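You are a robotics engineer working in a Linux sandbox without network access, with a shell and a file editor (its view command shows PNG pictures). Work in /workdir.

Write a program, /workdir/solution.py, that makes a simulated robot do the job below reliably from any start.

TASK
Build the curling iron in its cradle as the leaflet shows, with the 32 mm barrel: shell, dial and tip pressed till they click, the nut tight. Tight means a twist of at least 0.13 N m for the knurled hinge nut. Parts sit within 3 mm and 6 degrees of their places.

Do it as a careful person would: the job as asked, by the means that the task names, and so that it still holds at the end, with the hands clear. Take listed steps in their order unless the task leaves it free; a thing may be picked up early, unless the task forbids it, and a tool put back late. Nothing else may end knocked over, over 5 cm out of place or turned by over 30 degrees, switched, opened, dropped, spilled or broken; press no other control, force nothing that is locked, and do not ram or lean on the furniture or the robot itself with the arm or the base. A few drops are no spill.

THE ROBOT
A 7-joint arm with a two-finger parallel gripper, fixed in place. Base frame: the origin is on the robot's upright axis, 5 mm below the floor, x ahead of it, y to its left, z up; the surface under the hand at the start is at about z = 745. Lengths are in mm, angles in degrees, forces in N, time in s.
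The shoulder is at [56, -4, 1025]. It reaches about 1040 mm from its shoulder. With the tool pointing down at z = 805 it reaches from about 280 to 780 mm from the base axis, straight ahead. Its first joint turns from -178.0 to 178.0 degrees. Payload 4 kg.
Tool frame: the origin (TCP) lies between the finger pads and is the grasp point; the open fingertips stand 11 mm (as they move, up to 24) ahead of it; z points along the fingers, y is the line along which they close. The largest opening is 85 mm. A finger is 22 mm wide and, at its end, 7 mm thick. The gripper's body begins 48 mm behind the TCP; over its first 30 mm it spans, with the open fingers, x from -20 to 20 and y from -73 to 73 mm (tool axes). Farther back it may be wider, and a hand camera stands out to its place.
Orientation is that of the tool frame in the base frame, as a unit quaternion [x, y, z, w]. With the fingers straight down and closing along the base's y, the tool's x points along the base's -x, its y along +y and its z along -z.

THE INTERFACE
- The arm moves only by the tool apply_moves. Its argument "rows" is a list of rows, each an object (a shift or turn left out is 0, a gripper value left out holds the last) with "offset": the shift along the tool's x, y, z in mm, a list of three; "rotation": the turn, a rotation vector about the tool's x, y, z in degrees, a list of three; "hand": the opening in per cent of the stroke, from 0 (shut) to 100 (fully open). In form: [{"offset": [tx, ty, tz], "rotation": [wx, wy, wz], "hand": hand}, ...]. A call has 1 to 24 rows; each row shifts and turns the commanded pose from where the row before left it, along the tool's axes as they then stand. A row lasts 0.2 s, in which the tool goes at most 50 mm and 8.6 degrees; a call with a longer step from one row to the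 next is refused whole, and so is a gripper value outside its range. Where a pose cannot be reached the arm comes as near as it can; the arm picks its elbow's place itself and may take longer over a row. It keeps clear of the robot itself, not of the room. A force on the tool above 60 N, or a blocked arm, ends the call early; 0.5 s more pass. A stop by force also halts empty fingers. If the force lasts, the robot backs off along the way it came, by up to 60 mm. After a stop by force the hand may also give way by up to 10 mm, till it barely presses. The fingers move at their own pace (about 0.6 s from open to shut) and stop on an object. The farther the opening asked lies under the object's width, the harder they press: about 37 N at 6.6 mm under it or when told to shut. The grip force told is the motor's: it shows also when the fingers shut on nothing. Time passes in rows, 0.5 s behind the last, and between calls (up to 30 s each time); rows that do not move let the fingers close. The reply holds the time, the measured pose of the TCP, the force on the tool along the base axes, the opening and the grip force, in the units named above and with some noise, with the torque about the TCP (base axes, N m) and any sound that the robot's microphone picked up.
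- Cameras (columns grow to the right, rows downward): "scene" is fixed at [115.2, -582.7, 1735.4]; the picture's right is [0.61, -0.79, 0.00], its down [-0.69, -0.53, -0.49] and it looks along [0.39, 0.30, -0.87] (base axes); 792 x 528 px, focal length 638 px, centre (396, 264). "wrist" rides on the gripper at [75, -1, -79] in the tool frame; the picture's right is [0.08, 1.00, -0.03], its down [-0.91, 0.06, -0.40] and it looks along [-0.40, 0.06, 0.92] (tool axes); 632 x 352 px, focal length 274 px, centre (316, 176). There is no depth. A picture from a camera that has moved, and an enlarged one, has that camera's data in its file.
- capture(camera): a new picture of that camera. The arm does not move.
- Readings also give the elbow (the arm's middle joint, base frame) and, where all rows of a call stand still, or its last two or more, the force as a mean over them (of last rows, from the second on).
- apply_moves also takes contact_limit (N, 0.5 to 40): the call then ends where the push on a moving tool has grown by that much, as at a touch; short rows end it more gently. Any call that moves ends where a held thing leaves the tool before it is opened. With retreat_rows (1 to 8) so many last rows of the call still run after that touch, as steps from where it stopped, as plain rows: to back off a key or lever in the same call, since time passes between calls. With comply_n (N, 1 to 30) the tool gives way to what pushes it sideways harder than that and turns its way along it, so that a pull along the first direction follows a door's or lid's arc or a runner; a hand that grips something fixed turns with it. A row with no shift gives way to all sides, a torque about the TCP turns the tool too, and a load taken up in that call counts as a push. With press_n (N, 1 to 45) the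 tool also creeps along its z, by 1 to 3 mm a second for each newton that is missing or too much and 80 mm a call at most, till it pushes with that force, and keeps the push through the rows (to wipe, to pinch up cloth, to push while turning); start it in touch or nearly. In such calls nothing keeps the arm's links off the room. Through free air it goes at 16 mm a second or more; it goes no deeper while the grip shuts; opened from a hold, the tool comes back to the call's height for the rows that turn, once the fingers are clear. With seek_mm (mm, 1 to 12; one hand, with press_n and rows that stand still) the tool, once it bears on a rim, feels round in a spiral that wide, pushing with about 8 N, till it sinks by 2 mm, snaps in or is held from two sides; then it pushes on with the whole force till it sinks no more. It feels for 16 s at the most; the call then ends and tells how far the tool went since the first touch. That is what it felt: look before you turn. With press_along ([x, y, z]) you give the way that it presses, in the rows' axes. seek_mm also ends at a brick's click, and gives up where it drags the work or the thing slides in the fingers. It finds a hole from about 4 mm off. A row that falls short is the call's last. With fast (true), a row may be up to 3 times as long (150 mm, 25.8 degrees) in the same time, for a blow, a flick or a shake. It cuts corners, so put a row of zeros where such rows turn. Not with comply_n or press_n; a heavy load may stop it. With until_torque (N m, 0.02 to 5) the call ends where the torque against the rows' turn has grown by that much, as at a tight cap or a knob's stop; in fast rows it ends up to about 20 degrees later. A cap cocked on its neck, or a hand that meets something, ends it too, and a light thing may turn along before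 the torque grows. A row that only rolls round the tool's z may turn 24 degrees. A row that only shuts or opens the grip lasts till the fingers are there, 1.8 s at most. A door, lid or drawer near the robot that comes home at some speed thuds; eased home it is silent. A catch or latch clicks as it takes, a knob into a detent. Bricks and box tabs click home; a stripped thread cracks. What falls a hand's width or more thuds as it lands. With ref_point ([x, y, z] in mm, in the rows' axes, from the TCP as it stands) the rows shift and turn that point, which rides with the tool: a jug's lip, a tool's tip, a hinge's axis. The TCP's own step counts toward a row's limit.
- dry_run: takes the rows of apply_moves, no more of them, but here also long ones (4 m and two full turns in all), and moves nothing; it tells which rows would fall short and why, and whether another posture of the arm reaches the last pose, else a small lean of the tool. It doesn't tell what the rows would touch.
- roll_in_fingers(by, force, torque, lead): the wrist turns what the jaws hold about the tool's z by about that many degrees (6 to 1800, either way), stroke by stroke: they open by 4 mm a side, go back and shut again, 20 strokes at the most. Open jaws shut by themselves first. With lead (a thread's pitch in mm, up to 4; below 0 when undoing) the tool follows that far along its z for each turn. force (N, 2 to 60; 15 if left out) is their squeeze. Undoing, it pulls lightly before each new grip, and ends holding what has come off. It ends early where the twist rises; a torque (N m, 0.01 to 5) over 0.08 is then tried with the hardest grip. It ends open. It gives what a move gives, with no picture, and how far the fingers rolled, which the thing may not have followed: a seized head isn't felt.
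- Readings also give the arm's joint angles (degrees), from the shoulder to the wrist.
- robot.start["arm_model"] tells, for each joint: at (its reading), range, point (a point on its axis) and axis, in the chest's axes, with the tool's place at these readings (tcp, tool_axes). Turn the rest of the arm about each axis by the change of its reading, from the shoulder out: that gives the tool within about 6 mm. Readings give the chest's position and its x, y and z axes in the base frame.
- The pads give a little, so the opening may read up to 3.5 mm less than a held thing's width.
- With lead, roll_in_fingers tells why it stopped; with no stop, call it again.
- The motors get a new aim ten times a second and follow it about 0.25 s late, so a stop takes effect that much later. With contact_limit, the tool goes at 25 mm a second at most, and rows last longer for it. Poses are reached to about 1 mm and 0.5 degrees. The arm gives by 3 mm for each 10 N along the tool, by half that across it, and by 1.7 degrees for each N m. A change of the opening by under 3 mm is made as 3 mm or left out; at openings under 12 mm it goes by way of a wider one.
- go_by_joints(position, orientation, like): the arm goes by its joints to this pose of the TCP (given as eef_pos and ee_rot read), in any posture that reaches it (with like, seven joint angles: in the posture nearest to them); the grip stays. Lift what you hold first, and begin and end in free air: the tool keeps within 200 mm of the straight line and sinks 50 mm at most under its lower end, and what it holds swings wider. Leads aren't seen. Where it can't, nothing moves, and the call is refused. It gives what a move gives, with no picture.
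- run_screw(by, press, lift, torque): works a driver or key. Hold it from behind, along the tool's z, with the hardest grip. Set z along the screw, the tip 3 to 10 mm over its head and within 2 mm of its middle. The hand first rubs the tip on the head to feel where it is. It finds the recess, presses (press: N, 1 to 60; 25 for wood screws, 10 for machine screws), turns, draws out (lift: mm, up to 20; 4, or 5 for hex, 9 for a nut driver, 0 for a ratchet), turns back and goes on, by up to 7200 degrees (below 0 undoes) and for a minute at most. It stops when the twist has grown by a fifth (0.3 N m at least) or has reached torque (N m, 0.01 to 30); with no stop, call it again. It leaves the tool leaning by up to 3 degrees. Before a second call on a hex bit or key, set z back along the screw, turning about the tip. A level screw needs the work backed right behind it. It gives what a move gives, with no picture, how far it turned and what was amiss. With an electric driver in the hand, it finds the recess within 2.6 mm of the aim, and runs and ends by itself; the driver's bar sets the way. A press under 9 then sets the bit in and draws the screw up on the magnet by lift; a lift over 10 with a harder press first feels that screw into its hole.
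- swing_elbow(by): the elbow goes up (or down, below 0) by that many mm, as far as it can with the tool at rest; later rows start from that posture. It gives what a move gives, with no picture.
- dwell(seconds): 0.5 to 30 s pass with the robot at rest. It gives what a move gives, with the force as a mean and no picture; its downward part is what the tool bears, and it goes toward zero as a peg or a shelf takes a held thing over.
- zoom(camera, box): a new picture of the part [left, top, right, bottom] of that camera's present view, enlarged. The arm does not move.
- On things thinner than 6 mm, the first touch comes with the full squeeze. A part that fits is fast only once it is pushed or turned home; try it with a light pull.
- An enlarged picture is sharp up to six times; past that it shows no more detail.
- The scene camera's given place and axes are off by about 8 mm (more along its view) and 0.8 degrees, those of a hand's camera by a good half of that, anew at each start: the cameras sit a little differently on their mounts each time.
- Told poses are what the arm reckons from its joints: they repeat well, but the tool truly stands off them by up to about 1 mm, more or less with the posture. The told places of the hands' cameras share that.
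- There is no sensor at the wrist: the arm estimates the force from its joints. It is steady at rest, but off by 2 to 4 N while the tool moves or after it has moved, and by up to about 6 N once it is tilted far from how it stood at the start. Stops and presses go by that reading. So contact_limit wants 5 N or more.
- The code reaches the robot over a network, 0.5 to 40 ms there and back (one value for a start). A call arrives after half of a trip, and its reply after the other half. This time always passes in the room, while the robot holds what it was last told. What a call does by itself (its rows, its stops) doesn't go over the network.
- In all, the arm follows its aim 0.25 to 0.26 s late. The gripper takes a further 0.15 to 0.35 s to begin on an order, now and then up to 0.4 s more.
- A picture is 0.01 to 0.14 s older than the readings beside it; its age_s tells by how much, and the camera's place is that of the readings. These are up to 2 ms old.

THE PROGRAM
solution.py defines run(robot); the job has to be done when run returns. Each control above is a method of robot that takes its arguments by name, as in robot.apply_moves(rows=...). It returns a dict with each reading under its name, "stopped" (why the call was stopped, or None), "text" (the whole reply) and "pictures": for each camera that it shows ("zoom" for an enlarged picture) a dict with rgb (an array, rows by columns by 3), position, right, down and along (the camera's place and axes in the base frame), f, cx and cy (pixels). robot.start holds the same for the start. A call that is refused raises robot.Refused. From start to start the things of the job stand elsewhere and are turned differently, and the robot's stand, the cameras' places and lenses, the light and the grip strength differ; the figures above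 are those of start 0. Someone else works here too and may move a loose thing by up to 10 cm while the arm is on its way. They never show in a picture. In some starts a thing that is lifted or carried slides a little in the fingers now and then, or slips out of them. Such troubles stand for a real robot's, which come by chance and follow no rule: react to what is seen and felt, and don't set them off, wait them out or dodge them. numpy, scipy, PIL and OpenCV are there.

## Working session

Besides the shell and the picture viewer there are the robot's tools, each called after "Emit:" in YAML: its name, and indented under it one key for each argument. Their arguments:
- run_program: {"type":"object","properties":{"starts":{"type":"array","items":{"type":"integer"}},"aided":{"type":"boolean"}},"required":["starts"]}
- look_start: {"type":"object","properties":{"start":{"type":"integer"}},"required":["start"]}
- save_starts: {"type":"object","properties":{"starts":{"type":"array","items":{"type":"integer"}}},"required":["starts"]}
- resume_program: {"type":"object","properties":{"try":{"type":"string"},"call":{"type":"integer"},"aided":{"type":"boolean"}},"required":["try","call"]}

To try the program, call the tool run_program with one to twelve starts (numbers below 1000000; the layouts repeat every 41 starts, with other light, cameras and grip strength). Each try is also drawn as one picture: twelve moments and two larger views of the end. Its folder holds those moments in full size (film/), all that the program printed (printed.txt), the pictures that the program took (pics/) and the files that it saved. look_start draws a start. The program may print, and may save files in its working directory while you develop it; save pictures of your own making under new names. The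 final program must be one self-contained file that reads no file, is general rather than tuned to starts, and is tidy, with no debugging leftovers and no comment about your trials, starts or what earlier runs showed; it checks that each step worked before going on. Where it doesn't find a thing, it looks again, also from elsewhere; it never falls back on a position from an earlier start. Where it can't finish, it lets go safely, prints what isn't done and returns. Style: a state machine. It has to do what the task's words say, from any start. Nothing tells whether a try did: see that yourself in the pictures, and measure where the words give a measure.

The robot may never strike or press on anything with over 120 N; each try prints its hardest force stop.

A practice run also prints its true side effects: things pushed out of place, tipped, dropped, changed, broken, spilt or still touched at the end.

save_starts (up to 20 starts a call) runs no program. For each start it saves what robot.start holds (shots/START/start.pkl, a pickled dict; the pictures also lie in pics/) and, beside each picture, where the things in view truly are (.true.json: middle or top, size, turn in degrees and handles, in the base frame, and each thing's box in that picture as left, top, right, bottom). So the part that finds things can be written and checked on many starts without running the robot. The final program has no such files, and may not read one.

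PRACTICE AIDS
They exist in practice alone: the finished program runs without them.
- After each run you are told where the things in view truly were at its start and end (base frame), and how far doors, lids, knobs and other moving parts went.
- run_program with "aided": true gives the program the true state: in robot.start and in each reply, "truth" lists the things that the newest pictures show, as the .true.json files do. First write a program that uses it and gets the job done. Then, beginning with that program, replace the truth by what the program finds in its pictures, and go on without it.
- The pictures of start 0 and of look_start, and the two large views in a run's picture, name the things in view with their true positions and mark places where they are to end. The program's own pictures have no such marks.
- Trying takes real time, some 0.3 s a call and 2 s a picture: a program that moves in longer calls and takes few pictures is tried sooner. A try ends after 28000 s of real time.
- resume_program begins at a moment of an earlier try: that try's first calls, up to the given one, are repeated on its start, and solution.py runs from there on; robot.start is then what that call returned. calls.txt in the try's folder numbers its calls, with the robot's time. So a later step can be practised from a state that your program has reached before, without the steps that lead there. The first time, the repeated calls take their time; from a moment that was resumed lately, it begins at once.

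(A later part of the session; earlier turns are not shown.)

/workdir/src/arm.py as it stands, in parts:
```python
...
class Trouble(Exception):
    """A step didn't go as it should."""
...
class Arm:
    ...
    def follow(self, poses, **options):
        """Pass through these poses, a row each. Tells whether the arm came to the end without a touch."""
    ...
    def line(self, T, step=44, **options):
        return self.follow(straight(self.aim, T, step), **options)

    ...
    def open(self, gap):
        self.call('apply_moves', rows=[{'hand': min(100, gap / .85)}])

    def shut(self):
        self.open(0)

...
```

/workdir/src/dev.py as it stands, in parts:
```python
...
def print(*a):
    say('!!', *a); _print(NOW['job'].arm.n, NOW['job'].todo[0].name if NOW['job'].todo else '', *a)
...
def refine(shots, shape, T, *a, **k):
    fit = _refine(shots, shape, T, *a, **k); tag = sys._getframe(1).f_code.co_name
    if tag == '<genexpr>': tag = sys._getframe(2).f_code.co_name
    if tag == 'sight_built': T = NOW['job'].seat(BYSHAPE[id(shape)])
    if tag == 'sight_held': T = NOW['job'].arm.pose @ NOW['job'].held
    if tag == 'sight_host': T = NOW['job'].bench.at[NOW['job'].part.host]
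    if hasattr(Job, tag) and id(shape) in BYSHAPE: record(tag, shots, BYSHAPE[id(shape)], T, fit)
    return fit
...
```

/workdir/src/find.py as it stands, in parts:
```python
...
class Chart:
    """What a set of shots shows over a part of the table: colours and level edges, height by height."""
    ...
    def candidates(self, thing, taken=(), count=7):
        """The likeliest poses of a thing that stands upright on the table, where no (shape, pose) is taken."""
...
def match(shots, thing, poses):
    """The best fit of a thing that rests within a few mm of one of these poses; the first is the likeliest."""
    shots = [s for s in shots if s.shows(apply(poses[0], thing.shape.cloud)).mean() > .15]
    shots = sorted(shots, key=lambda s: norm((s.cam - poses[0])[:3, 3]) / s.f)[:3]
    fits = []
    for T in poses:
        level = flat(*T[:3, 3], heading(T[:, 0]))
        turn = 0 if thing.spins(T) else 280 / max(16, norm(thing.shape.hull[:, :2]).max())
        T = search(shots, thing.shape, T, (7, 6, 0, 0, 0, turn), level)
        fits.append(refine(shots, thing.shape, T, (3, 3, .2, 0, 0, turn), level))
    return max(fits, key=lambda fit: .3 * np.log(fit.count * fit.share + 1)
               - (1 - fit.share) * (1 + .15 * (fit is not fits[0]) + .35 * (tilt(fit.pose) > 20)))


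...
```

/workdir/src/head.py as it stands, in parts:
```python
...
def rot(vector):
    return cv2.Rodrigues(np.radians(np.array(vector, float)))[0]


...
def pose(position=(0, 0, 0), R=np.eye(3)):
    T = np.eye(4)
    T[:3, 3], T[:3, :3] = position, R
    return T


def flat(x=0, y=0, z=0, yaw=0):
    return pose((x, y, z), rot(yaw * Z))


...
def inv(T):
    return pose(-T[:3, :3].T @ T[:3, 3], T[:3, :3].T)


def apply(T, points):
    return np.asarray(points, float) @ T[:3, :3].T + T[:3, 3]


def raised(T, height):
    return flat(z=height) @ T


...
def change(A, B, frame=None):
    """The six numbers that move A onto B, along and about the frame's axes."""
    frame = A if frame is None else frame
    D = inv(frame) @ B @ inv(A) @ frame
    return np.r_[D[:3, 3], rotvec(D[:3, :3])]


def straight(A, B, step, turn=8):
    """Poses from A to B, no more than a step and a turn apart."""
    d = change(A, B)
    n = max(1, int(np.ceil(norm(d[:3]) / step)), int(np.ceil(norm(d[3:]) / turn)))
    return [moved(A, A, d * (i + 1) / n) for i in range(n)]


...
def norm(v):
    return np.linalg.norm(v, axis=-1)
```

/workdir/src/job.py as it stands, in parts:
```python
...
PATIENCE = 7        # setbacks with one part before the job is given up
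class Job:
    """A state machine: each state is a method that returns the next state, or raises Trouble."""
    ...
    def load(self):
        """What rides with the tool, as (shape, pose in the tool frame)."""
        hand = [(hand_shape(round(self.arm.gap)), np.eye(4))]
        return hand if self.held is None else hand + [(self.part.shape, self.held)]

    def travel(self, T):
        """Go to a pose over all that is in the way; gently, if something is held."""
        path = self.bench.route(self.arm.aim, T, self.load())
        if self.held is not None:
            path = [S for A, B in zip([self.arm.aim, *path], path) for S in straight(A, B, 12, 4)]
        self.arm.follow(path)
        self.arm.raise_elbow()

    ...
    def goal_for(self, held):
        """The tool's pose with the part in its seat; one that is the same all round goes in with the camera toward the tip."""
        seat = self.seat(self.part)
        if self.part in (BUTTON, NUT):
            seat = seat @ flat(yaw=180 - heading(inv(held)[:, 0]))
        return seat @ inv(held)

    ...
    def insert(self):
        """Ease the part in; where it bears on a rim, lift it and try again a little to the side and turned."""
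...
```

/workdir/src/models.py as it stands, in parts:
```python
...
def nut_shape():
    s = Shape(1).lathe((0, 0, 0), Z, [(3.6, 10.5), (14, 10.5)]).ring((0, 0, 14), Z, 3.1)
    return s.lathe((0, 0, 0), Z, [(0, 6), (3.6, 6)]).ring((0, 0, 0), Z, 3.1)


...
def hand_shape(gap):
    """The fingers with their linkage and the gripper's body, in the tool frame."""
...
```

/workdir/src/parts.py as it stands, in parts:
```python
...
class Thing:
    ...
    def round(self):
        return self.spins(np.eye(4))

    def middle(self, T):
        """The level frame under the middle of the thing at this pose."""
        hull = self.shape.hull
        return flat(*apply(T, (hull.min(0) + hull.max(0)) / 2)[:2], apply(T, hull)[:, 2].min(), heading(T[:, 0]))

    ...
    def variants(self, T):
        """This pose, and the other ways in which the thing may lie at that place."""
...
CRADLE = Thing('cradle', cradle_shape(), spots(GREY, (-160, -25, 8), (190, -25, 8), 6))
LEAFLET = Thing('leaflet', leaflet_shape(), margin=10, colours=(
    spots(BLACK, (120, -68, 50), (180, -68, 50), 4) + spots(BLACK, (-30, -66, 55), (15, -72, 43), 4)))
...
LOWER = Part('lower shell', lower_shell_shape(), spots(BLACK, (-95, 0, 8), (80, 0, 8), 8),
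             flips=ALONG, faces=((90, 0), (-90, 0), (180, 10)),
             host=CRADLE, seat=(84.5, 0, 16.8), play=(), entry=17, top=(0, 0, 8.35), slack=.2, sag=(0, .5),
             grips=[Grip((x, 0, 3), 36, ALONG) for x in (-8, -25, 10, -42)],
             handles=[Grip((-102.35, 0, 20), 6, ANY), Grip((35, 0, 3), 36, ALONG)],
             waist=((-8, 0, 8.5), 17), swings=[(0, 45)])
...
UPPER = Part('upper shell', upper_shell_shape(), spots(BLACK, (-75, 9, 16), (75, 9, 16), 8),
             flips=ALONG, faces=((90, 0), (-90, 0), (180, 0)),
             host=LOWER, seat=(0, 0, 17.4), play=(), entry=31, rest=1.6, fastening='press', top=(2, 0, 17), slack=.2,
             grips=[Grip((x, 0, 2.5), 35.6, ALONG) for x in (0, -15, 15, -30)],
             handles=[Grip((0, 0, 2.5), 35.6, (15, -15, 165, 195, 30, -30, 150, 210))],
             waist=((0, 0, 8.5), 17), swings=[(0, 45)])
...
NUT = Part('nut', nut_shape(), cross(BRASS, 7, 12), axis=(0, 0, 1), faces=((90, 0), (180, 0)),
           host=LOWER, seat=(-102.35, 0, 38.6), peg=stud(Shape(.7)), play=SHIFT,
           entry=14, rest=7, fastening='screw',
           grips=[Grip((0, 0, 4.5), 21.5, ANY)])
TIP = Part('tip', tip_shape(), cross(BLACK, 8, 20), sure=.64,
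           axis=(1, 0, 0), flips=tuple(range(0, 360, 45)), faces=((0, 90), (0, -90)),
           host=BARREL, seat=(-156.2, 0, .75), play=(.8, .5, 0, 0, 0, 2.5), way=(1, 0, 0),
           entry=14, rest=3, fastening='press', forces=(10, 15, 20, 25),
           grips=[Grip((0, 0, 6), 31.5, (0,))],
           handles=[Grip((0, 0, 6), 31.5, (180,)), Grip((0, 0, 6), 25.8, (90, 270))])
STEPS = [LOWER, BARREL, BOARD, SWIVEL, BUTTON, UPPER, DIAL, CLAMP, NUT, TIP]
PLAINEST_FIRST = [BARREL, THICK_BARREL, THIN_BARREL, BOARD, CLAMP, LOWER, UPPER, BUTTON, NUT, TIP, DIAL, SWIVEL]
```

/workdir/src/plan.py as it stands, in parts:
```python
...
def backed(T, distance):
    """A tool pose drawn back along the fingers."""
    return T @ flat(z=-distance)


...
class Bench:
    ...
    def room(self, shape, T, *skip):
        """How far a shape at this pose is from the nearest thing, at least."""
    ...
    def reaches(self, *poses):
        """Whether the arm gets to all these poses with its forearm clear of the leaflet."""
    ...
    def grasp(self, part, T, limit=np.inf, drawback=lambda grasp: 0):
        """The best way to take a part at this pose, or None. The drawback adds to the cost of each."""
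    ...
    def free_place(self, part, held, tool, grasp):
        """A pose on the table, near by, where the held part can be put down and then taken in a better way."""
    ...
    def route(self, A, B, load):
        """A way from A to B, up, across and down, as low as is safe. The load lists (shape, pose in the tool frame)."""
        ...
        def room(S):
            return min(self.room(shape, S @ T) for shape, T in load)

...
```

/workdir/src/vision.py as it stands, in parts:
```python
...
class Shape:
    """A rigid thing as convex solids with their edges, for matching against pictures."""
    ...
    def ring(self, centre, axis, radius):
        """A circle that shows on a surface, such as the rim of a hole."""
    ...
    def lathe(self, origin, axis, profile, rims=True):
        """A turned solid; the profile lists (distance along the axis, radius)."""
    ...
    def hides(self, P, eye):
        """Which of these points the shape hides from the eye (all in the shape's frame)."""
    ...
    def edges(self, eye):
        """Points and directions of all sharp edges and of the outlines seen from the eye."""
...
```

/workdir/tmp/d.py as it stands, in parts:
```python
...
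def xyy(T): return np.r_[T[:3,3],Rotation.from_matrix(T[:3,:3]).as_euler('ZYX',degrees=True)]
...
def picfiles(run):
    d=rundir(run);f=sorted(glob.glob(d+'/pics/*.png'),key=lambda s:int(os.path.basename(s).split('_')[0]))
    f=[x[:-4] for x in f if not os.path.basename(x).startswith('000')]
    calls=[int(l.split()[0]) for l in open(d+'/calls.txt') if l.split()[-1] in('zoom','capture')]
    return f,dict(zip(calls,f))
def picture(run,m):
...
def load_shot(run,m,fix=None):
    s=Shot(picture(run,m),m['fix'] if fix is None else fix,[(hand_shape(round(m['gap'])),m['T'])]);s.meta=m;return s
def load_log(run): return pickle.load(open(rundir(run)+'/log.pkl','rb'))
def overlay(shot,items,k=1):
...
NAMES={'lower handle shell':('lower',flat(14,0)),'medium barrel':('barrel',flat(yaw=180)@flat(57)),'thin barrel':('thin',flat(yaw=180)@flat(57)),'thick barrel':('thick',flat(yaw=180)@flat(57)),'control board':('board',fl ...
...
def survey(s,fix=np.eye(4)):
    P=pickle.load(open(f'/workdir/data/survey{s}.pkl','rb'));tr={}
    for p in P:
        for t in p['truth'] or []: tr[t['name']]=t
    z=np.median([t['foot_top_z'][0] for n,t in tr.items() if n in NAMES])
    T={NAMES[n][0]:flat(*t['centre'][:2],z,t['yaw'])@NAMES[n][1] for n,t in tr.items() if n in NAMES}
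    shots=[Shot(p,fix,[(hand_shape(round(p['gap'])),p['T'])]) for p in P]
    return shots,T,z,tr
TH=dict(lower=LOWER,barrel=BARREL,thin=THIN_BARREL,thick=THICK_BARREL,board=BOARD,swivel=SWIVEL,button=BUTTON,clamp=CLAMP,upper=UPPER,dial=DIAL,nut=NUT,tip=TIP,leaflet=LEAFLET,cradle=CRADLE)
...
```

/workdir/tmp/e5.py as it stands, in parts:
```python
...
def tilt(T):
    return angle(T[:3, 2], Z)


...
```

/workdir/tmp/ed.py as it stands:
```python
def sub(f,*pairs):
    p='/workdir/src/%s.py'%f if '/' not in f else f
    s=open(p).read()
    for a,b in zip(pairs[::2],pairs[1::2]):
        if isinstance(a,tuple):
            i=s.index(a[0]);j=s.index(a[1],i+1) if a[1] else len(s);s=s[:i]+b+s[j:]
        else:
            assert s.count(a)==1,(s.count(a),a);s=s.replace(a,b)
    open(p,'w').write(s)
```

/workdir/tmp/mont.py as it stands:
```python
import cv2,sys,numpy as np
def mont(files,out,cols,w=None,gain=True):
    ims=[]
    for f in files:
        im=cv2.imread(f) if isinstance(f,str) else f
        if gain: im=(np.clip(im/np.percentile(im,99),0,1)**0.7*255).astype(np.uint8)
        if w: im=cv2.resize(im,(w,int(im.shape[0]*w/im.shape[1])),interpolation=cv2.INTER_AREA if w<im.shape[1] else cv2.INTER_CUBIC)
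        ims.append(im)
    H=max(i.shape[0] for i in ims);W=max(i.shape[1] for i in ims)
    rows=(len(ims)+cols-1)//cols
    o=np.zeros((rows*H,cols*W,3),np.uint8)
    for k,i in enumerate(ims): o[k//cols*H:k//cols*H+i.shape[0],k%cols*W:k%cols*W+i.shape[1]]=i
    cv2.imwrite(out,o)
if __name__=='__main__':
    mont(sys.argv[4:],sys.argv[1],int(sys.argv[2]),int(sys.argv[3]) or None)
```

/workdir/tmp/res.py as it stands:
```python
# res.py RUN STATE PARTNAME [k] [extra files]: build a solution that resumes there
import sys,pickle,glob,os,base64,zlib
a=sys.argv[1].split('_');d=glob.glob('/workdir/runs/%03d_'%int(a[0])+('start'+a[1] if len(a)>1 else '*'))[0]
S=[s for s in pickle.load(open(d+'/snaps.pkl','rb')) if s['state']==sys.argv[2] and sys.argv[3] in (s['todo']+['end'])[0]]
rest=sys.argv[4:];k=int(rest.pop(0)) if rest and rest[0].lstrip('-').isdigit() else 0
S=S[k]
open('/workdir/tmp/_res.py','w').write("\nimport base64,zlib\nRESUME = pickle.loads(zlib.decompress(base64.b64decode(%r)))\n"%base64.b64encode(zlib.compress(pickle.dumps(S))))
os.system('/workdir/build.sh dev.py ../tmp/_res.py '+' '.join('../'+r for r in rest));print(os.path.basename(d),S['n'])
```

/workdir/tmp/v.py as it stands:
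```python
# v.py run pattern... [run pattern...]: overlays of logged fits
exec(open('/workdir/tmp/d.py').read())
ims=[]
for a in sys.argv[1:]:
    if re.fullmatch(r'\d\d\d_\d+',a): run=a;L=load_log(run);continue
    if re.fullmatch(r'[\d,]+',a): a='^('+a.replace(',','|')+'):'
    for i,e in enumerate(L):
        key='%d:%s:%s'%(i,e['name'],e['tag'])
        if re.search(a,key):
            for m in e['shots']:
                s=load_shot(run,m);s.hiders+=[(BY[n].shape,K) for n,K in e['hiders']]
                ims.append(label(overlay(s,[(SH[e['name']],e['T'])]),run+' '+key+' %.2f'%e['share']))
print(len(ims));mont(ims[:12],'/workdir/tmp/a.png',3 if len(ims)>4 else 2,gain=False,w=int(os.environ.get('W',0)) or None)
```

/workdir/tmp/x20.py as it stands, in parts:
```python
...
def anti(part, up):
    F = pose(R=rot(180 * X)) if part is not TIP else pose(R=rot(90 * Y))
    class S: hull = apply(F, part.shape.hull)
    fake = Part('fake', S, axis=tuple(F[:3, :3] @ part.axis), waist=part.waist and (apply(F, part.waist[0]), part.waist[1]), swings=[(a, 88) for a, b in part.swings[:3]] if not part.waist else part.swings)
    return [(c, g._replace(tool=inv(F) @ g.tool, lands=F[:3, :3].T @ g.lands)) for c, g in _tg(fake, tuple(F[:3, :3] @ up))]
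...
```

```bash
cd /workdir && cat > tmp/q21.py <<'E'
exec(open('/workdir/tmp/d.py').read())
TRUE={TH[v[0]].name:k for k,v in NAMES.items()}
L=load_log(sys.argv[1]);lo,hi=map(int,sys.argv[2:4])
for i,e in list(enumerate(L))[lo:hi]:
    if e['tag'] in('locate','sight'):
        t=[t for t in e['truth'] or [] if t['name']==TRUE[e['name']]]
        print(i,e['shots'][0]['n'] if e['shots'] else '',e['tag'][:3],e['name'][:6],'%.2f'%e['share'],BY[e['name']].middle(e['T'])[:2,3].round().astype(int),round(tilt(e['T'])),*([np.round(t[0]['centre'][:2]).astype(int),round(t[0]['tilt'])] if t else []))
E
python3 tmp/q21.py 040_49 0 45
```

```text
0 119 sig dial 0.93 [468 -40] 0 [469 -41] 0
1 125 sig dial 0.98 [468 -41] 0 [469 -41] 0
2 128 sig dial 0.97 [468 -42] 0 [469 -41] 0
3 157 loc dial 0.64 [478 -44] 90 [478 -43] 85
4 160 loc dial 0.38 [ 408 -133] 0 [478 -43] 85
5 163 loc dial 0.27 [ 317 -155] 0 [478 -43] 85
6 206 loc dial 0.84 [477 -42] 90 [478 -43] 85
7 209 loc dial 0.87 [478 -42] 90 [478 -43] 85
8 212 loc dial 0.36 [650 246] 0 [478 -43] 85
9 217 sig dial 0.97 [478 -43] 90 [478 -43] 85
10 220 sig dial 0.00 [473 -46] 90 [543 -23] 90
11 235 loc dial 0.93 [543 -23] 90 [543 -23] 90
12 241 sig dial 0.98 [542 -24] 90 [543 -23] 90
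13 248 sig dial 0.98 [543 -23] 90 [543 -23] 90
14 251 sig dial 0.98 [543 -24] 90 [543 -23] 90
15 277 loc dial 0.98 [509 -46] 180 [509 -47] 180
16 281 sig dial 0.99 [508 -47] 180 [509 -47] 180
17 284 sig dial 0.99 [509 -47] 180 [509 -47] 180
18 307 loc dial 0.27 [352 124] 0 [476 -51] 85
19 310 loc dial 1.00 [ 690 -304] 90 [476 -51] 85
20 323 loc dial 0.84 [476 -51] 90 [476 -51] 85
21 326 loc dial 0.84 [718 -80] 90 [476 -51] 85
22 329 loc dial 0.30 [548 -80] 90 [476 -51] 85
23 335 sig dial 0.88 [475 -52] 90 [476 -51] 85
24 338 sig dial 0.84 [475 -52] 90 [476 -51] 85
25 366 loc dial 0.86 [477 -45] 0 [477 -46] 0
26 370 sig dial 0.99 [477 -46] 0 [477 -46] 0
27 376 sig dial 0.98 [477 -46] 0 [477 -46] 0
28 379 sig dial 0.98 [477 -46] 0 [477 -46] 0
31 395 sig nut 0.97 [  94 -630] 0 [  94 -630] 0
32 398 sig nut 1.00 [  94 -630] 0 [  94 -630] 0
33 424 loc nut 0.57 [  97 -629] 90 [ 103 -629] 90
34 427 loc nut 0.43 [ -93 -811] 90 [ 103 -629] 90
35 430 loc nut 0.09 [ -13 -873] 0 [ 103 -629] 90
36 471 loc nut 0.82 [ 103 -629] 90 [ 103 -629] 90
37 474 loc nut 0.00 [-130 -597] 0 [ 103 -629] 90
38 477 loc nut 0.00 [ -90 -560] 0 [ 103 -629] 90
39 482 sig nut 0.77 [ 103 -629] 90 [ 103 -629] 90
40 485 sig nut 0.75 [ 103 -630] 90 [ 103 -629] 90
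41 511 loc nut 0.83 [ 101 -629] 0 [ 103 -629] 178
42 517 sig nut 0.89 [ 104 -629] 0 [ 103 -629] 178
43 520 sig nut 0.91 [ 105 -630] 0 [ 103 -629] 178
```

```bash
cd /workdir && W=420 python3 tmp/v.py 040_49 3,24,32,33,40,43
```

```text
6
```

View /workdir/tmp/a.png

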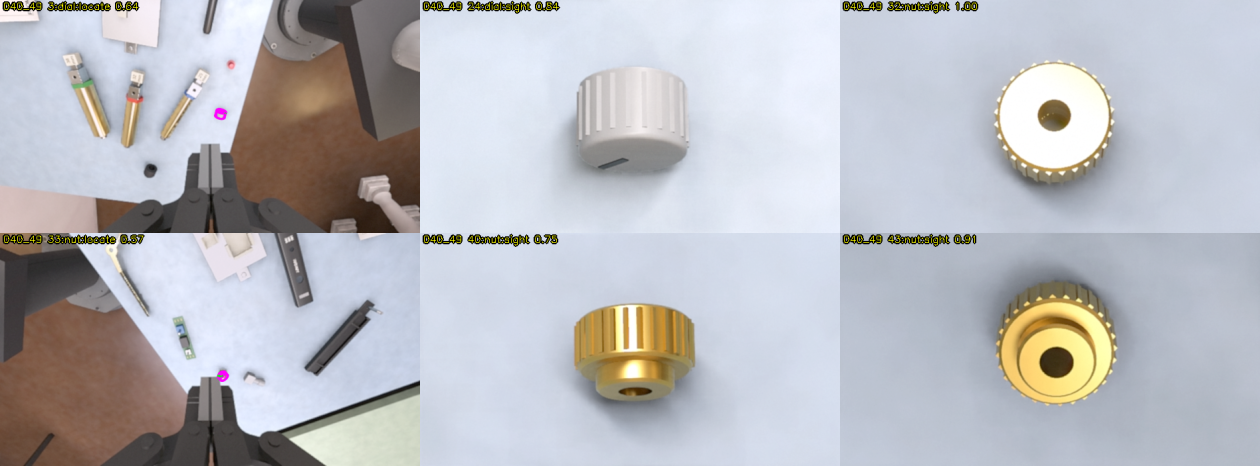

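```bash
cd /workdir && ls runs/040_start49/pics/*.png | wc -l; ls runs/040_start49/pics/*.png | head -12 | xargs -n1 basename | tr '\n' ' '; awk '$1>114 && ($4=="zoom"||$4=="capture")' runs/040_start49/calls.txt | wc -l; python3 - <<'E'
exec(open('/workdir/tmp/d.py').read())
L=load_log('040_49');print([(m['k'],m['n'],m['kind']) for e in L[:6] for m in e['shots']])
E
awk '$1>114 && ($4=="zoom"||$4=="capture")' runs/040_start49/calls.txt | head -9 | tr '\n' ';'
```

```text
120
137_zoom.png 143_zoom.png 150_zoom.png 153_zoom.png 177_wrist.png 180_wrist.png 183_wrist.png 186_zoom.png 190_zoom.png 193_zoom.png 200_wrist.png 203_wrist.png 119
[(1, 119, 'zoom'), (2, 125, 'zoom'), (3, 128, 'zoom'), (7, 157, 'zoom'), (8, 160, 'zoom'), (9, 163, 'zoom')]
119 177.1 s zoom;125 186.0 s zoom;128 190.4 s zoom;148 228.3 s capture;151 231.1 s capture;154 234.0 s capture;157 237.1 s zoom;160 239.8 s zoom;163 243.0 s zoom;
```

```bash
cd /workdir && python3 - <<'E'
import sys; sys.path.insert(0,'/workdir/tmp')
from ed import sub
sub('/workdir/tmp/d.py',"    return f,dict(zip(calls,f))","    if os.path.exists(d+'/snaps.pkl'):\n        n0=pickle.load(open(d+'/snaps.pkl','rb'))[0]['n'];calls=[c for c in calls if c>n0];f=f[-len(calls):]\n    return f,dict(zip(calls,f))")
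E
cat > tmp/q22.py <<'E'
exec(open('/workdir/tmp/d.py').read())
run='040_49';L=load_log(run)
S={i:[load_shot(run,m) for m in L[i]['shots']] for i in (31,32,39,40,42,43)}
for r,h in product((6,6.5,7),(4.2,4.8,5.4)):
    s = Shape(1).lathe((0, 0, 0), Z, [(h, 10.5), (14, 10.5)]).ring((0, 0, 14), Z, 3.1).lathe((0, 0, 0), Z, [(0, r), (h, r)]).ring((0, 0, 0), Z, 3.1)
    out=[]
    for i,shots in S.items():
        T=L[i]['T'] if i<41 else NUT.variants(L[i]['T'])[-1]
        t=Thing('n',s,axis=(0,0,1));f=match(shots,t,[T]);out.append('%.2f'%f.share)
    print(r,h,out)
E
python3 tmp/q22.py;  W=420 python3 tmp/v.py 040_49 3,33,21
```

```text
6 4.2 ['0.91', '1.00', '0.83', '0.77', '0.72', '0.71']
6 4.8 ['0.93', '1.00', '0.75', '0.87', '0.68', '0.68']
6 5.4 ['0.93', '0.99', '0.75', '0.79', '0.69', '0.70']
6.5 4.2 ['0.91', '1.00', '0.92', '0.85', '0.80', '0.78']
6.5 4.8 ['0.93', '1.00', '0.81', '0.88', '0.79', '0.83']
6.5 5.4 ['0.93', '0.99', '0.78', '0.85', '0.77', '0.82']
7 4.2 ['0.91', '1.00', '0.97', '0.95', '0.96', '0.94']
7 4.8 ['0.93', '1.00', '0.81', '0.86', '0.94', '0.91']
7 5.4 ['0.93', '0.99', '0.83', '0.91', '0.94', '0.93']
3
```

View /workdir/tmp/a.png

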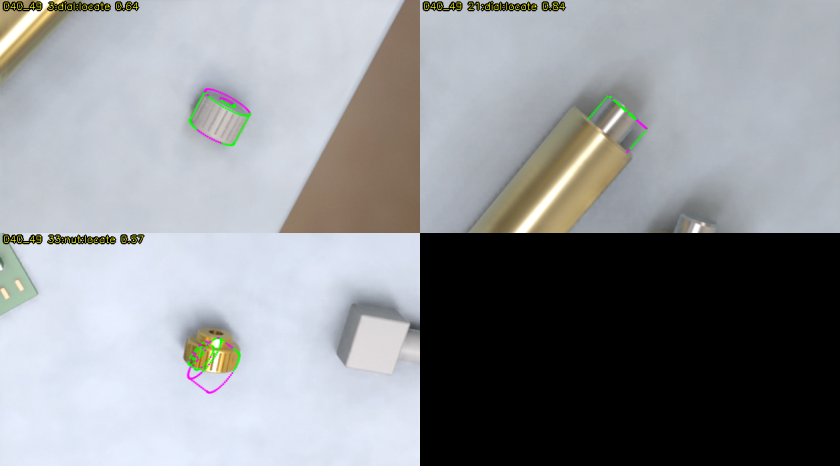

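```bash
cd /workdir && cat > tmp/e10.py <<'E'
import sys; sys.path.insert(0,'/workdir/tmp')
from ed import sub
sub('models','[(3.6, 10.5), (14, 10.5)]','[(4.1, 10.5), (14, 10.5)]','[(0, 6), (3.6, 6)]','[(0, 7), (4.1, 7)]')
sub('find','''        fits.append(refine(shots, thing.shape, T, (3, 3, .2, 0, 0, turn), level))
''','''        fit = refine(shots, thing.shape, T, (3, 3, .2, 0, 0, turn), level)
        fits.append(fit._replace(share=fit.share * min(1, fit.count / 80)))
''')
E
python3 tmp/e10.py; python3 - <<'E'
exec(open('/workdir/tmp/d.py').read())
for t in PLAINEST_FIRST+[LEAFLET,CRADLE]:
    P,D=t.shape.edges(1e3*Z+1);print(t.name,(~t.shape.hides(P,1e3*Z+1)).sum(),end='; ')
E
echo "PLAN=[(NUT, 2), (BUTTON, 2), (TIP, 1), (SWIVEL, 1),(BOARD,1),(BARREL,1)]" > tmp/x21.py; python3 tmp/res.py 035_49 approach lower 0 tmp/x21.py tmp/x20.py
```

```text
32 mm barrel 495; 38 mm barrel 535; 25 mm barrel 467; board 605; clamp 527; lower shell 948; upper shell 286; button 217; nut 151; tip 240; dial 129; swivel 269; leaflet 180; cradle 891; 035_start49 114
```

Emit:
resume_program:
  try: "035_start49"
  call: 114
  aided: true

```text
start 49: the program ran to its end; ended at 1205 s after 729 calls; force stops 0; side effects: none; picture: runs/041_start49/film.png
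truly, at the start (base frame, mm): lower handle shell middle [291.0, -833.0, 765.0], turned 175.0 degrees; medium barrel middle [652.0, -142.0, 757.0], turned 46.0 degrees; control board middle [148.0, -510.0, 758.0], turned -142.0 degrees; cord swivel middle [116.0, -711.0, 749.0], turned -92.0 degrees; power button middle [409.0, -134.0, 750.0], turned -87.0 degrees; iron clamp middle [300.0, -317.0, 754.0], turned 49.0 degrees; upper handle shell middle [387.0, -647.0, 749.0], turned -131.0 degrees; heat dial middle [469.0, -41.0, 747.0], turned 109.0 degrees; knurled hinge nut middle [94.0, -630.0, 747.0], turned 97.0 degrees; cool tip middle [717.0, 21.0, 756.0], turned 149.0 degrees; thin barrel middle [547.0, -99.0, 755.0], turned 31.0 degrees; thick barrel middle [715.0, -212.0, 760.0], turned 63.0 degrees
truly, at the end (base frame, mm): lower handle shell middle [291.0, -833.0, 765.0], turned 175.0 degrees; medium barrel middle [652.0, -142.0, 757.0], turned 46.0 degrees; control board middle [148.0, -510.0, 758.0], turned -142.0 degrees; cord swivel middle [116.0, -711.0, 749.0], turned -92.0 degrees; power button middle [243.0, -641.0, 750.0], turned -68.0 degrees; iron clamp middle [300.0, -317.0, 754.0], turned 49.0 degrees; upper handle shell middle [387.0, -647.0, 749.0], turned -131.0 degrees; heat dial middle [469.0, -41.0, 747.0], turned 109.0 degrees; knurled hinge nut middle [186.0, -588.0, 747.0], turned -118.0 degrees; cool tip middle [287.0, -424.0, 756.0], turned 117.0 degrees
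152 nut approach: the nut is no longer where it was
326 nut upright again
485 button upright again
597 tip upright again
601 swivel approach: the swivel cannot be reached
618 swivel approach: the swivel cannot be reached
638 swivel approach: the swivel cannot be reached
705 swivel look_for_part: the swivel is not in sight
773 swivel look_for_part: the swivel is not in sight
842 swivel look_for_part: the swivel is not in sight
843 swivel Not in place: lower shell, 32 mm barrel, board, swivel, button, upper shell, dial, clamp, nut, tip.
cpu 92
```

```bash
cd /workdir && python3 tmp/q21.py 041_49 0 62 | sed 's/  */ /g; s/\[ /[/g' | awk '{printf "%s%s", $0, (NR%2? " | ":"\n")}'
```

```text
0 118 sig nut 0.95 [94 -630] 0 [94 -630] 0 | 1 121 sig nut 1.00 [94 -630] 0 [94 -630] 0
2 144 loc nut 0.92 [103 -629] 90 [103 -629] 90 | 3 148 sig nut 0.98 [103 -629] 90 [103 -629] 90
4 151 sig nut 0.00 [111 -623] 90 [171 -646] 90 | 5 165 loc nut 0.90 [170 -646] 90 [171 -646] 90
6 169 sig nut 0.96 [171 -646] 90 [171 -646] 90 | 7 172 sig nut 0.98 [172 -646] 90 [171 -646] 90
8 194 loc nut 0.85 [197 -650] 90 [197 -649] 90 | 9 197 loc nut 0.43 [-79 -643] 90 [197 -649] 90
10 200 loc nut 0.29 [2 -894] 90 [197 -649] 90 | 11 204 sig nut 0.95 [197 -649] 90 [197 -649] 90
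12 207 sig nut 0.89 [197 -649] 90 [197 -649] 90 | 13 232 loc nut 0.87 [189 -616] 180 [190 -616] 180
14 235 loc nut 0.32 [0 -892] 90 [190 -616] 180 | 15 238 loc nut 0.41 [-83 -641] 90 [190 -616] 180
16 242 sig nut 0.94 [190 -616] 180 [190 -616] 180 | 17 245 sig nut 1.00 [190 -616] 180 [190 -616] 180
18 272 loc nut 0.84 [179 -587] 90 [179 -587] 90 | 19 275 loc nut 0.47 [-84 -649] 90 [179 -587] 90
20 278 loc nut 0.18 [100 -328] 0 [179 -587] 90 | 21 282 sig nut 1.00 [179 -587] 90 [179 -587] 90
22 285 sig nut 0.98 [179 -587] 90 [179 -587] 90 | 23 308 loc nut 0.82 [181 -589] 0 [182 -589] 0
24 313 sig nut 0.92 [182 -588] 0 [182 -589] 0 | 25 316 sig nut 0.95 [181 -589] 0 [182 -589] 0
28 335 sig button 0.97 [408 -134] 0 [409 -134] 0 | 29 338 sig button 0.92 [408 -134] 0 [409 -134] 0
30 366 loc button 0.86 [285 -427] 102 [285 -426] 99 | 31 369 loc button 0.06 [287 -195] 0 [285 -426] 99
32 372 loc button 0.07 [336 -133] 0 [285 -426] 99 | 33 376 sig button 0.93 [285 -426] 101 [285 -426] 99
34 379 sig button 0.88 [285 -426] 101 [285 -426] 99 | 35 405 loc button 0.94 [276 -593] 180 [277 -593] 180
36 409 sig button 0.99 [277 -592] 180 [277 -593] 180 | 37 412 sig button 0.99 [277 -592] 180 [277 -593] 180
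38 438 loc button 0.90 [272 -591] 101 [272 -591] 99 | 39 442 sig button 0.95 [272 -591] 101 [272 -591] 99
40 445 sig button 0.94 [272 -591] 101 [272 -591] 99 | 41 469 loc button 0.86 [282 -622] 0 [283 -621] 0
42 473 sig button 1.00 [283 -621] 0 [283 -621] 0 | 43 476 sig button 1.00 [283 -621] 0 [283 -621] 0
46 494 sig tip 0.87 [717 21] 0 [717 21] 90 | 47 497 sig tip 0.82 [717 21] 0 [717 21] 90
48 516 sig tip 0.66 [372 -179] 0 [372 -179] 90 | 49 519 sig tip 0.71 [371 -179] 0 [372 -179] 90
50 544 loc tip 0.84 [285 -425] 90 [286 -425] 0 | 51 548 sig tip 0.74 [286 -425] 90 [286 -425] 0
52 555 sig tip 0.88 [286 -425] 90 [286 -425] 0 | 53 558 sig tip 0.99 [286 -424] 90 [286 -425] 0
54 580 loc tip 0.73 [282 -425] 0 [282 -425] 90 | 55 585 sig tip 0.89 [282 -425] 0 [282 -425] 90
56 588 sig tip 0.90 [281 -425] 0 [282 -425] 90 | 59 615 loc swivel 0.38 [113 -535] 0 [116 -711] 1
60 618 loc swivel 0.91 [115 -711] 0 [116 -711] 1 | 61 632 loc swivel 0.41 [116 -533] 0 [116 -711] 1
```

```bash
cd /workdir && cat > tmp/q23.py <<'E'
exec(open('/workdir/tmp/d.py').read())
TRUE={TH[v[0]].name:(k,v[1]) for k,v in NAMES.items()}
R={}
for d in sorted(glob.glob('runs/'+sys.argv[1])):
    if not os.path.exists(d+'/log.pkl'): continue
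    run=os.path.basename(d).replace('_start','_')
    for i,e in enumerate(load_log(run)):
        if e['tag']=='sight':
            n,off=TRUE[e['name']];t=[t for t in e['truth'] or [] if t['name']==n]
            ok=bool(t) and norm((e['T']@inv(off))[:2,3]-t[0]['centre'][:2])<(6 if tilt(e['T'])<20 else 20)
            R.setdefault((e['name'],ok),[]).append((round(float(e['share']),2),run,i))
for k in sorted(R): v=sorted(R[k]);print(k[0],k[1],len(v),v[:3] if k[1] else v[-2:])
E
python3 tmp/q23.py '0[34][014-8]_*'
```

```text
32 mm barrel True 46 [(0.96, '034_11', 27), (0.96, '035_50', 26), (0.97, '035_43', 24)]
38 mm barrel True 4 [(0.95, '035_43', 124), (0.99, '035_56', 137), (1.0, '035_43', 125)]
board True 50 [(0.96, '035_50', 37), (0.97, '034_11', 38), (0.97, '034_11', 39)]
button True 58 [(0.88, '041_49', 34), (0.92, '034_6', 63), (0.92, '041_49', 29)]
clamp True 44 [(0.84, '031_14', 103), (0.85, '034_11', 110), (0.85, '035_56', 112)]
dial False 4 [(0.97, '035_50', 90), (0.98, '035_50', 91)]
dial True 57 [(0.84, '040_49', 24), (0.88, '040_49', 23), (0.93, '040_49', 0)]
lower shell False 2 [(0.2, '034_8', 24), (0.3, '034_8', 26)]
lower shell True 70 [(0.87, '034_8', 22), (0.92, '035_49', 14), (0.94, '034_18', 14)]
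nut False 1 [(0.0, '041_49', 4)]
nut True 79 [(0.75, '040_49', 40), (0.77, '040_49', 39), (0.81, '040_49', 47)]
swivel False 2 [(0.04, '035_45', 48), (0.54, '030_2', 46)]
swivel True 48 [(0.83, '034_16', 45), (0.85, '034_8', 60), (0.86, '035_43', 46)]
tip True 53 [(0.66, '041_49', 48), (0.71, '041_49', 49), (0.74, '041_49', 51)]
upper shell False 4 [(0.19, '031_13', 80), (0.61, '030_2', 104)]
upper shell True 71 [(0.22, '035_53', 88), (0.77, '034_8', 99), (0.77, '034_8', 125)]
```

```bash
cd /workdir && W=420 python3 tmp/v.py 041_49 48,49,51 035_53 88 034_8 99
```

```text
7
```

View /workdir/tmp/a.png

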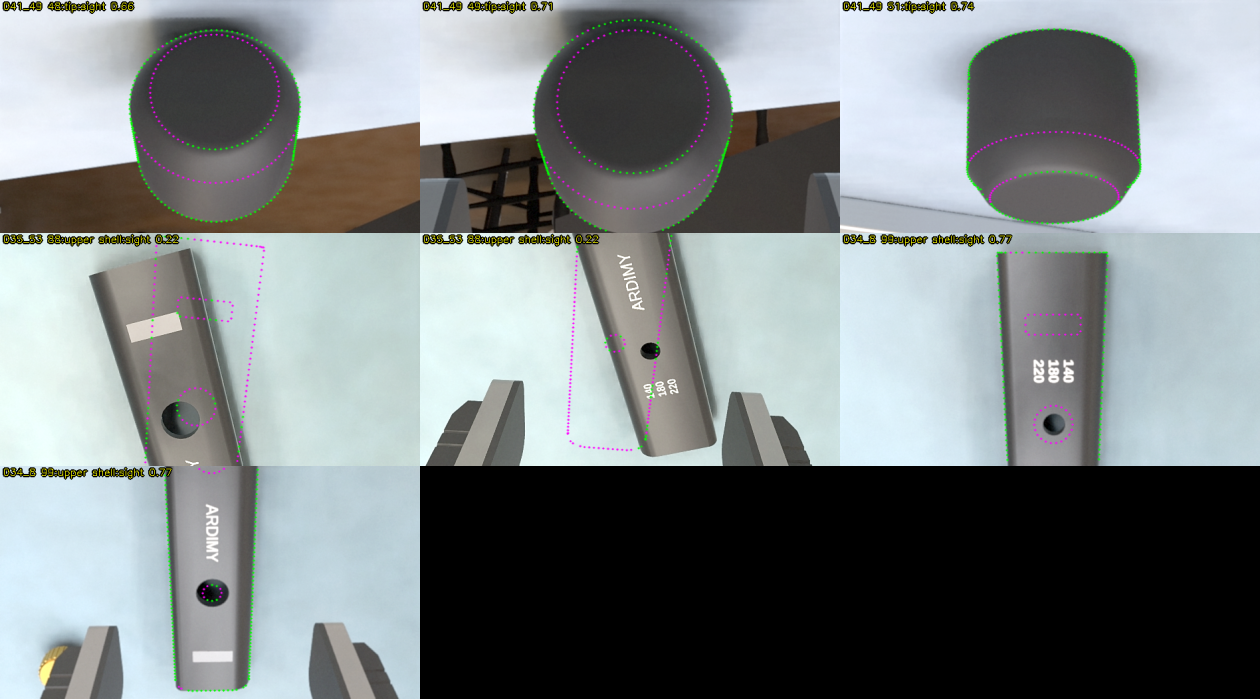

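```bash
cd /workdir && cat > tmp/e11.py <<'E'
import sys; sys.path.insert(0,'/workdir/tmp')
from ed import sub
sub('models','''(12.9, 15.75)])
    return s.ring((12.9, 0, 15.75), X, 8.35)''','''(12.9, 15.75)], rims=False)
    for x, radius in ((-12.9, 11.6), (12.9, 15.75), (12.9, 8.35)):
        s.ring((x, 0, 15.75), X, radius)
    return s''')
sub('plan','cv2.pointPolygonTest(outline, p[:2], False) > 0','cv2.pointPolygonTest(outline, p[:2], True) > room - 12')
E
python3 tmp/e11.py; cat tmp/q14.py | head -30; cat > tmp/q24.py <<'E'
exec(open('/workdir/tmp/d.py').read())
R={}
for d in sorted(glob.glob('runs/0[34][0-5]_*')):
    if not os.path.exists(d+'/log.pkl'): continue
    run=os.path.basename(d).replace('_start','_')
    for i,e in enumerate(load_log(run)):
        if e['tag'] in('sight','locate') and e['name']=='tip':
            t=[t for t in e['truth'] or [] if t['name']=='cool tip'];ok=bool(t) and norm(TIP.middle(e['T'])[:2,3]-t[0]['centre'][:2])<6
            shots=[load_shot(run,m) for m in e['shots']]
            for s in shots: s.hiders+=[(BY[n].shape,K) for n,K in e['hiders']]
            f=match(shots,TIP,TIP.variants(e['T0']));g=match(shots,TIP,[f.pose@flat(yaw=180)])
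            R.setdefault((e['tag'],bool(ok)),[]).append((round(float(f.share),2),round(float(g.share),2)))
            if ok and norm(change(e['T'],f.pose)[3:])>8: print(run,i,e['tag'],change(e['T'],f.pose).round(),f.share)
for k,v in R.items(): print(k,len(v),sorted(v)[:4],sorted(v)[-2:],sorted(v,key=lambda p:p[0]-p[1])[:3])
E
python3 tmp/q24.py
```

```text
exec(open('/workdir/tmp/d.py').read())
F=pickle.load(open('data/fix.pkl','rb'));key={v:k for k,v in TH.items()}
for s in map(int,sys.argv[1:]):
    shots,T,z,tr=survey(s,F[s][0]);t=time.time()
    c=Chart(shots[:12],z,(-180,-1020),(1224,1728));taken=[(CRADLE.shape,F[s][1])];out=[]
    for th in PLAINEST_FIRST:
        C=c.candidates(th,taken);K=T.get(key[th])
        r=[i for i,c_ in enumerate(C) if K is not None and norm((c_-K)[:2,3])<33]
        out.append(r[0] if r else '-'+key[th]);taken.append((th.shape,C[r[0]] if r else K if K is not None else C[0]))
    print(s,out,'%.0f'%(time.time()-t),flush=True)
041_49 51 sight [   0.   -5.   31. -163.   -0.   -0.] 0.8531073446327684
('locate', True) 38 [(0.84, 0.56), (0.85, 0.49), (0.91, 0.61), (0.92, 0.53)] [(1.0, 0.82), (1.0, 0.87)] [(0.99, 0.9), (1.0, 0.87), (1.0, 0.82)]
('sight', True) 71 [(0.79, 0.59), (0.84, 0.33), (0.85, 0.37), (0.85, 0.38)] [(1.0, 0.71), (1.0, 0.8)] [(1.0, 0.8), (0.79, 0.59), (0.99, 0.76)]
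('locate', False) 3 [(0.64, 0.44), (0.65, 0.47), (0.68, 0.48)] [(0.65, 0.47), (0.68, 0.48)] [(0.65, 0.47), (0.64, 0.44), (0.68, 0.48)]
```

```bash
cd /workdir && sed -i 's/cross(BLACK, 8, 20), sure=.64,/cross(BLACK, 8, 20), sure=.72,/' src/parts.py; ls data | tr '\n' ' '; S=$(ls data | sed -n 's/survey\([0-9]*\).pkl/\1/p' | sort -n); A=$(echo $S | tr ' ' '\n' | awk 'NR%2'); B=$(echo $S | tr ' ' '\n' | awk 'NR%2==0'); (timeout 550 python3 tmp/q14.py $A > tmp/o0.txt 2>&1 & timeout 550 python3 tmp/q14.py $B > tmp/o1.txt 2>&1; wait); cat tmp/o0.txt tmp/o1.txt | tr -d ','
```

```text
fix.pkl survey0.pkl survey1.pkl survey10.pkl survey11.pkl survey12.pkl survey13.pkl survey14.pkl survey15.pkl survey16.pkl survey17.pkl survey18.pkl survey19.pkl survey2.pkl survey3.pkl survey4.pkl survey5.pkl survey6.pkl survey7.pkl survey8.pkl survey9.pkl 0 [0 0 0 0 0 0 0 0 0 0 0 0] 16
2 [0 0 0 0 0 0 0 0 0 0 0 0] 14
4 [0 0 0 0 0 0 0 0 0 0 0 0] 14
6 [0 0 0 0 0 0 0 0 0 0 0 0] 13
8 [0 0 0 0 0 0 0 0 0 0 0 1] 14
10 [0 0 0 0 0 0 0 0 0 0 0 0] 15
12 [0 0 0 0 0 0 0 0 0 0 0 0] 14
14 [0 0 0 0 0 0 0 0 0 0 0 0] 17
16 [0 0 0 0 0 0 0 0 0 0 0 0] 15
18 [0 0 0 0 0 0 0 0 0 0 0 0] 13
1 [0 0 0 0 0 0 0 0 0 0 0 0] 17
3 [0 0 0 0 0 0 0 0 0 0 0 0] 15
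5 [0 0 0 0 0 0 0 0 0 0 0 0] 12
7 [0 0 0 0 0 0 '-upper' 0 0 0 0 0] 12
9 [0 0 0 0 0 0 0 0 0 0 0 0] 14
11 [0 0 0 0 0 0 0 0 0 0 0 0] 15
13 [0 0 0 0 0 0 0 0 0 0 0 0] 17
15 [0 0 0 0 0 0 0 0 0 0 0 0] 15
17 [0 0 0 0 0 0 0 0 0 0 0 0] 16
19 [0 0 0 0 0 0 0 0 0 0 0 0] 14
```

```bash
cd /workdir && python3 - <<'E'
exec(open('/workdir/tmp/d.py').read())
F=pickle.load(open('data/fix.pkl','rb'))
shots,T,z,tr=survey(7,F[7][0]);print(xyy(T['upper']) if 'upper' in T else None,len(shots))
for sh in (shots[:12],shots[12:24]):
  if sh:
    c=Chart(sh,z,(-180,-1020),(1224,1728));print([xyy(K)[:4].round() for K in c.candidates(UPPER,[(CRADLE.shape,F[7][1]),(LOWER.shape,T['lower'])])])
E
grep -h "locate upper" runs/0*_start7/log.txt runs/0*_start48/log.txt
echo "PLAN=[(SWIVEL, 1),(BOARD,1),(BARREL,1),(LOWER,1)]" > tmp/x21.py; sed -i 's/if not part.waist else part.swings/if not part.waist else [(20, 42)] if part is BARREL else [(0, 62)]/' tmp/x20.py;  python3 tmp/res.py 035_50 approach lower 0 tmp/x21.py tmp/x20.py
```

```text
[ 303. -738.  732. -109.    0.    0.] 9
[array([ -92., -605.,  732., -125.]), array([ -30., -516.,  732., -125.]), array([   4., -468.,  732., -125.]), array([-111., -623.,  732.,   55.]), array([ -56., -544.,  732., -125.]), array([ -75., -571.,  732., -125.]), array([ -14., -483.,  732., -125.])]
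   #7 locate upper shell 1 0.98 [ 0.46  0.42 -0.14 -0.    0.    0.11]
035_start50 108grep: runs/0*_start48/log.txt: No such file or directory
```

Emit:
resume_program:
  try: "035_start50"
  call: 108
  aided: true

```text
start 50: the program ran to its end; ended at 422 s after 193 calls; force stops 0; side effects: none; picture: runs/042_start50/film.png
truly, at the start (base frame, mm): lower handle shell middle [709.0, -463.0, 757.0], turned -71.0 degrees; medium barrel middle [631.0, 194.0, 749.0], turned 71.0 degrees; control board middle [321.0, -497.0, 750.0], turned -113.0 degrees; cord swivel middle [491.0, -129.0, 741.0], turned 41.0 degrees; power button middle [453.0, -303.0, 742.0], turned 65.0 degrees; iron clamp middle [399.0, -141.0, 746.0], turned -104.0 degrees; upper handle shell middle [468.0, -517.0, 741.0], turned 62.0 degrees; heat dial middle [688.0, 0.0, 739.0], turned 163.0 degrees; knurled hinge nut middle [314.0, -339.0, 739.0], turned 96.0 degrees; cool tip middle [526.0, 311.0, 748.0], turned -164.0 degrees; leaflet middle [847.0, -129.0, 865.0], turned -113.0 degrees
truly, at the end (base frame, mm): lower handle shell middle [709.0, -463.0, 757.0], turned -71.0 degrees; medium barrel middle [631.0, 194.0, 749.0], turned 71.0 degrees; control board middle [320.0, -496.0, 750.0], turned -113.0 degrees; cord swivel middle [388.0, -391.0, 741.0], turned 133.0 degrees; power button middle [453.0, -303.0, 742.0], turned 65.0 degrees; iron clamp middle [399.0, -141.0, 746.0], turned -104.0 degrees; upper handle shell middle [468.0, -517.0, 741.0], turned 62.0 degrees; heat dial middle [688.0, 0.0, 739.0], turned 163.0 degrees; knurled hinge nut middle [314.0, -339.0, 739.0], turned 96.0 degrees; cool tip middle [526.0, 311.0, 748.0],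 turned -164.0 degrees
199 swivel upright again
217 board take: the fingers did not get hold of the board
235 board take: the fingers did not get hold of the board
252 board take: the fingers did not get hold of the board
267 board take: the fingers did not get hold of the board
283 board take: the fingers did not get hold of the board
300 board take: the fingers did not get hold of the board
301 board Not in place: lower shell, 32 mm barrel, board, swivel, button, upper shell, dial, clamp, nut, tip.
cpu 23
```

```bash
cd /workdir && python3 tmp/q21.py 042_50 0 62 | sed 's/  */ /g; s/\[ /[/g' | awk '{printf "%s%s", $0, (NR%2? " | ":"\n")}'
```

```text
0 113 sig swivel 0.92 [490 -128] 0 [491 -129] 1 | 1 116 sig swivel 0.95 [490 -128] 0 [491 -129] 1
2 143 loc swivel 0.84 [388 -390] 90 [388 -390] 90 | 3 146 loc swivel 0.57 [312 -504] 0 [388 -390] 90
4 149 loc swivel 0.59 [325 -485] 0 [388 -390] 90 | 5 153 sig swivel 0.99 [388 -390] 90 [388 -390] 90
6 156 sig swivel 0.96 [388 -390] 90 [388 -390] 90 | 7 182 loc swivel 0.91 [387 -393] 0 [387 -393] 0
8 186 sig swivel 0.99 [387 -392] 0 [387 -393] 0 | 9 189 sig swivel 0.99 [387 -392] 0 [387 -393] 0
12 207 sig board 0.99 [322 -497] 0 [321 -497] 0 | 13 211 sig board 0.97 [321 -497] 0 [321 -497] 0
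14 221 sig board 0.99 [321 -497] 0 [321 -497] 0 | 15 225 sig board 0.97 [321 -497] 0 [321 -497] 0
16 239 sig board 0.99 [321 -497] 0 [321 -497] 0 | 17 243 sig board 0.97 [321 -497] 0 [321 -497] 0
18 256 sig board 0.98 [320 -496] 0 [320 -497] 0 | 19 260 sig board 0.97 [320 -496] 0 [320 -497] 0
20 271 sig board 0.99 [320 -496] 0 [320 -497] 0 | 21 275 sig board 0.98 [320 -496] 0 [320 -497] 0
22 287 sig board 0.99 [320 -497] 0 [320 -497] 0 | 23 291 sig board 0.97 [320 -496] 0 [320 -497] 0
```

```bash
cd /workdir && cat > tmp/x22.py <<'E'

# fault injection: let each part fall once on its way
DROP = globals().get('DROP') or {p: 0 for p in STEPS}
_carry = Job.carry
def carry(self):
    global PATIENCE; PATIENCE = 5
    arm, part = self.arm, self.part
    if part not in DROP: return _carry(self)
    roll = DROP.pop(part)
    if roll:
        g = self.grasp._replace(lands=Z); T = self.bench.free_place(part, self.held, arm.aim, g)
        self.travel(raised(T @ inv(self.held), 70)); P = arm.aim @ self.held
        for r in (roll, -roll):
            G = P @ pose(R=rot(r * X)) @ inv(self.held)
            G = raised(G, self.bench.table + 4 - min(apply(G @ K, s.hull)[:, 2].min() for s, K in [(hand_shape(50), np.eye(4)), (part.shape, self.held)]))
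            if self.bench.reaches(G) and self.bench.room(hand_shape(50), G) > 5: self.travel(G); break
    else:
        goal = raised(pose(-part.entry * self.way) @ self.goal_for(self.held), 18)
        path = self.bench.route(arm.aim, goal, self.load()); path = [S for A, B in zip([arm.aim, *path], path) for S in straight(A, B, 12, 4)]
        arm.follow(path[:int(len(path) * np.random.uniform(.1, FAR))])
    arm.open(self.grasp.width + 12); arm.line(backed(arm.aim, 50)); arm.shut()
    raise Trouble('let fall')
carry.__name__ = 'carry'; Job.carry = carry; FAR = .6
E
echo "DROP={LOWER:75,BARREL:60,BOARD:75,UPPER:75,CLAMP:0,SWIVEL:0,BUTTON:0,DIAL:0,NUT:0,TIP:0}" > tmp/x21.py; python3 tmp/res.py 035_50 approach lower 0 tmp/x21.py tmp/x22.py
```

```text
035_start50 108
```

Emit:
resume_program:
  try: "035_start50"
  call: 108
  aided: true

```text
start 50: the program ran to its end; ended at 1480 s after 1069 calls; force stops 0; side effects: none; picture: runs/043_start50/film.png
truly, at the start (base frame, mm): lower handle shell middle [709.0, -463.0, 757.0], turned -71.0 degrees; medium barrel middle [631.0, 194.0, 749.0], turned 71.0 degrees; control board middle [321.0, -497.0, 750.0], turned -113.0 degrees; cord swivel middle [491.0, -129.0, 741.0], turned 41.0 degrees; power button middle [453.0, -303.0, 742.0], turned 65.0 degrees; iron clamp middle [399.0, -141.0, 746.0], turned -104.0 degrees; upper handle shell middle [468.0, -517.0, 741.0], turned 62.0 degrees; heat dial middle [688.0, 0.0, 739.0], turned 163.0 degrees; knurled hinge nut middle [314.0, -339.0, 739.0], turned 96.0 degrees; cool tip middle [526.0, 311.0, 748.0], turned -164.0 degrees; leaflet middle [847.0, -129.0, 865.0], turned -113.0 degrees
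truly, at the end (base frame, mm): lower handle shell middle [567.0, -232.0, 774.0], turned -105.0 degrees; medium barrel middle [603.0, -93.0, 767.0], turned -106.0 degrees; iron clamp middle [395.0, -119.0, 744.0], turned -129.0 degrees; upper handle shell middle [564.0, -246.0, 775.0], turned -105.0 degrees; heat dial middle [572.0, -217.0, 791.0], turned -105.0 degrees; knurled hinge nut middle [314.0, -339.0, 739.0], turned 96.0 degrees; cool tip middle [526.0, 311.0, 748.0], turned -164.0 degrees
158 lower shell carry: let fall
245 32 mm barrel carry: let fall
483 board carry: let fall
565 swivel carry: let fall
652 button carry: let fall
795 upper shell carry: let fall
887 dial carry: let fall
976 clamp carry: let fall
1005 clamp approach: the clamp is no longer where it was
1084 clamp look_for_part: the clamp is not in sight
1104 clamp approach: the clamp is no longer where it was
1176 clamp look_for_part: the clamp is not in sight
1177 clamp Not in place: clamp, nut, tip.
cpu 115
```

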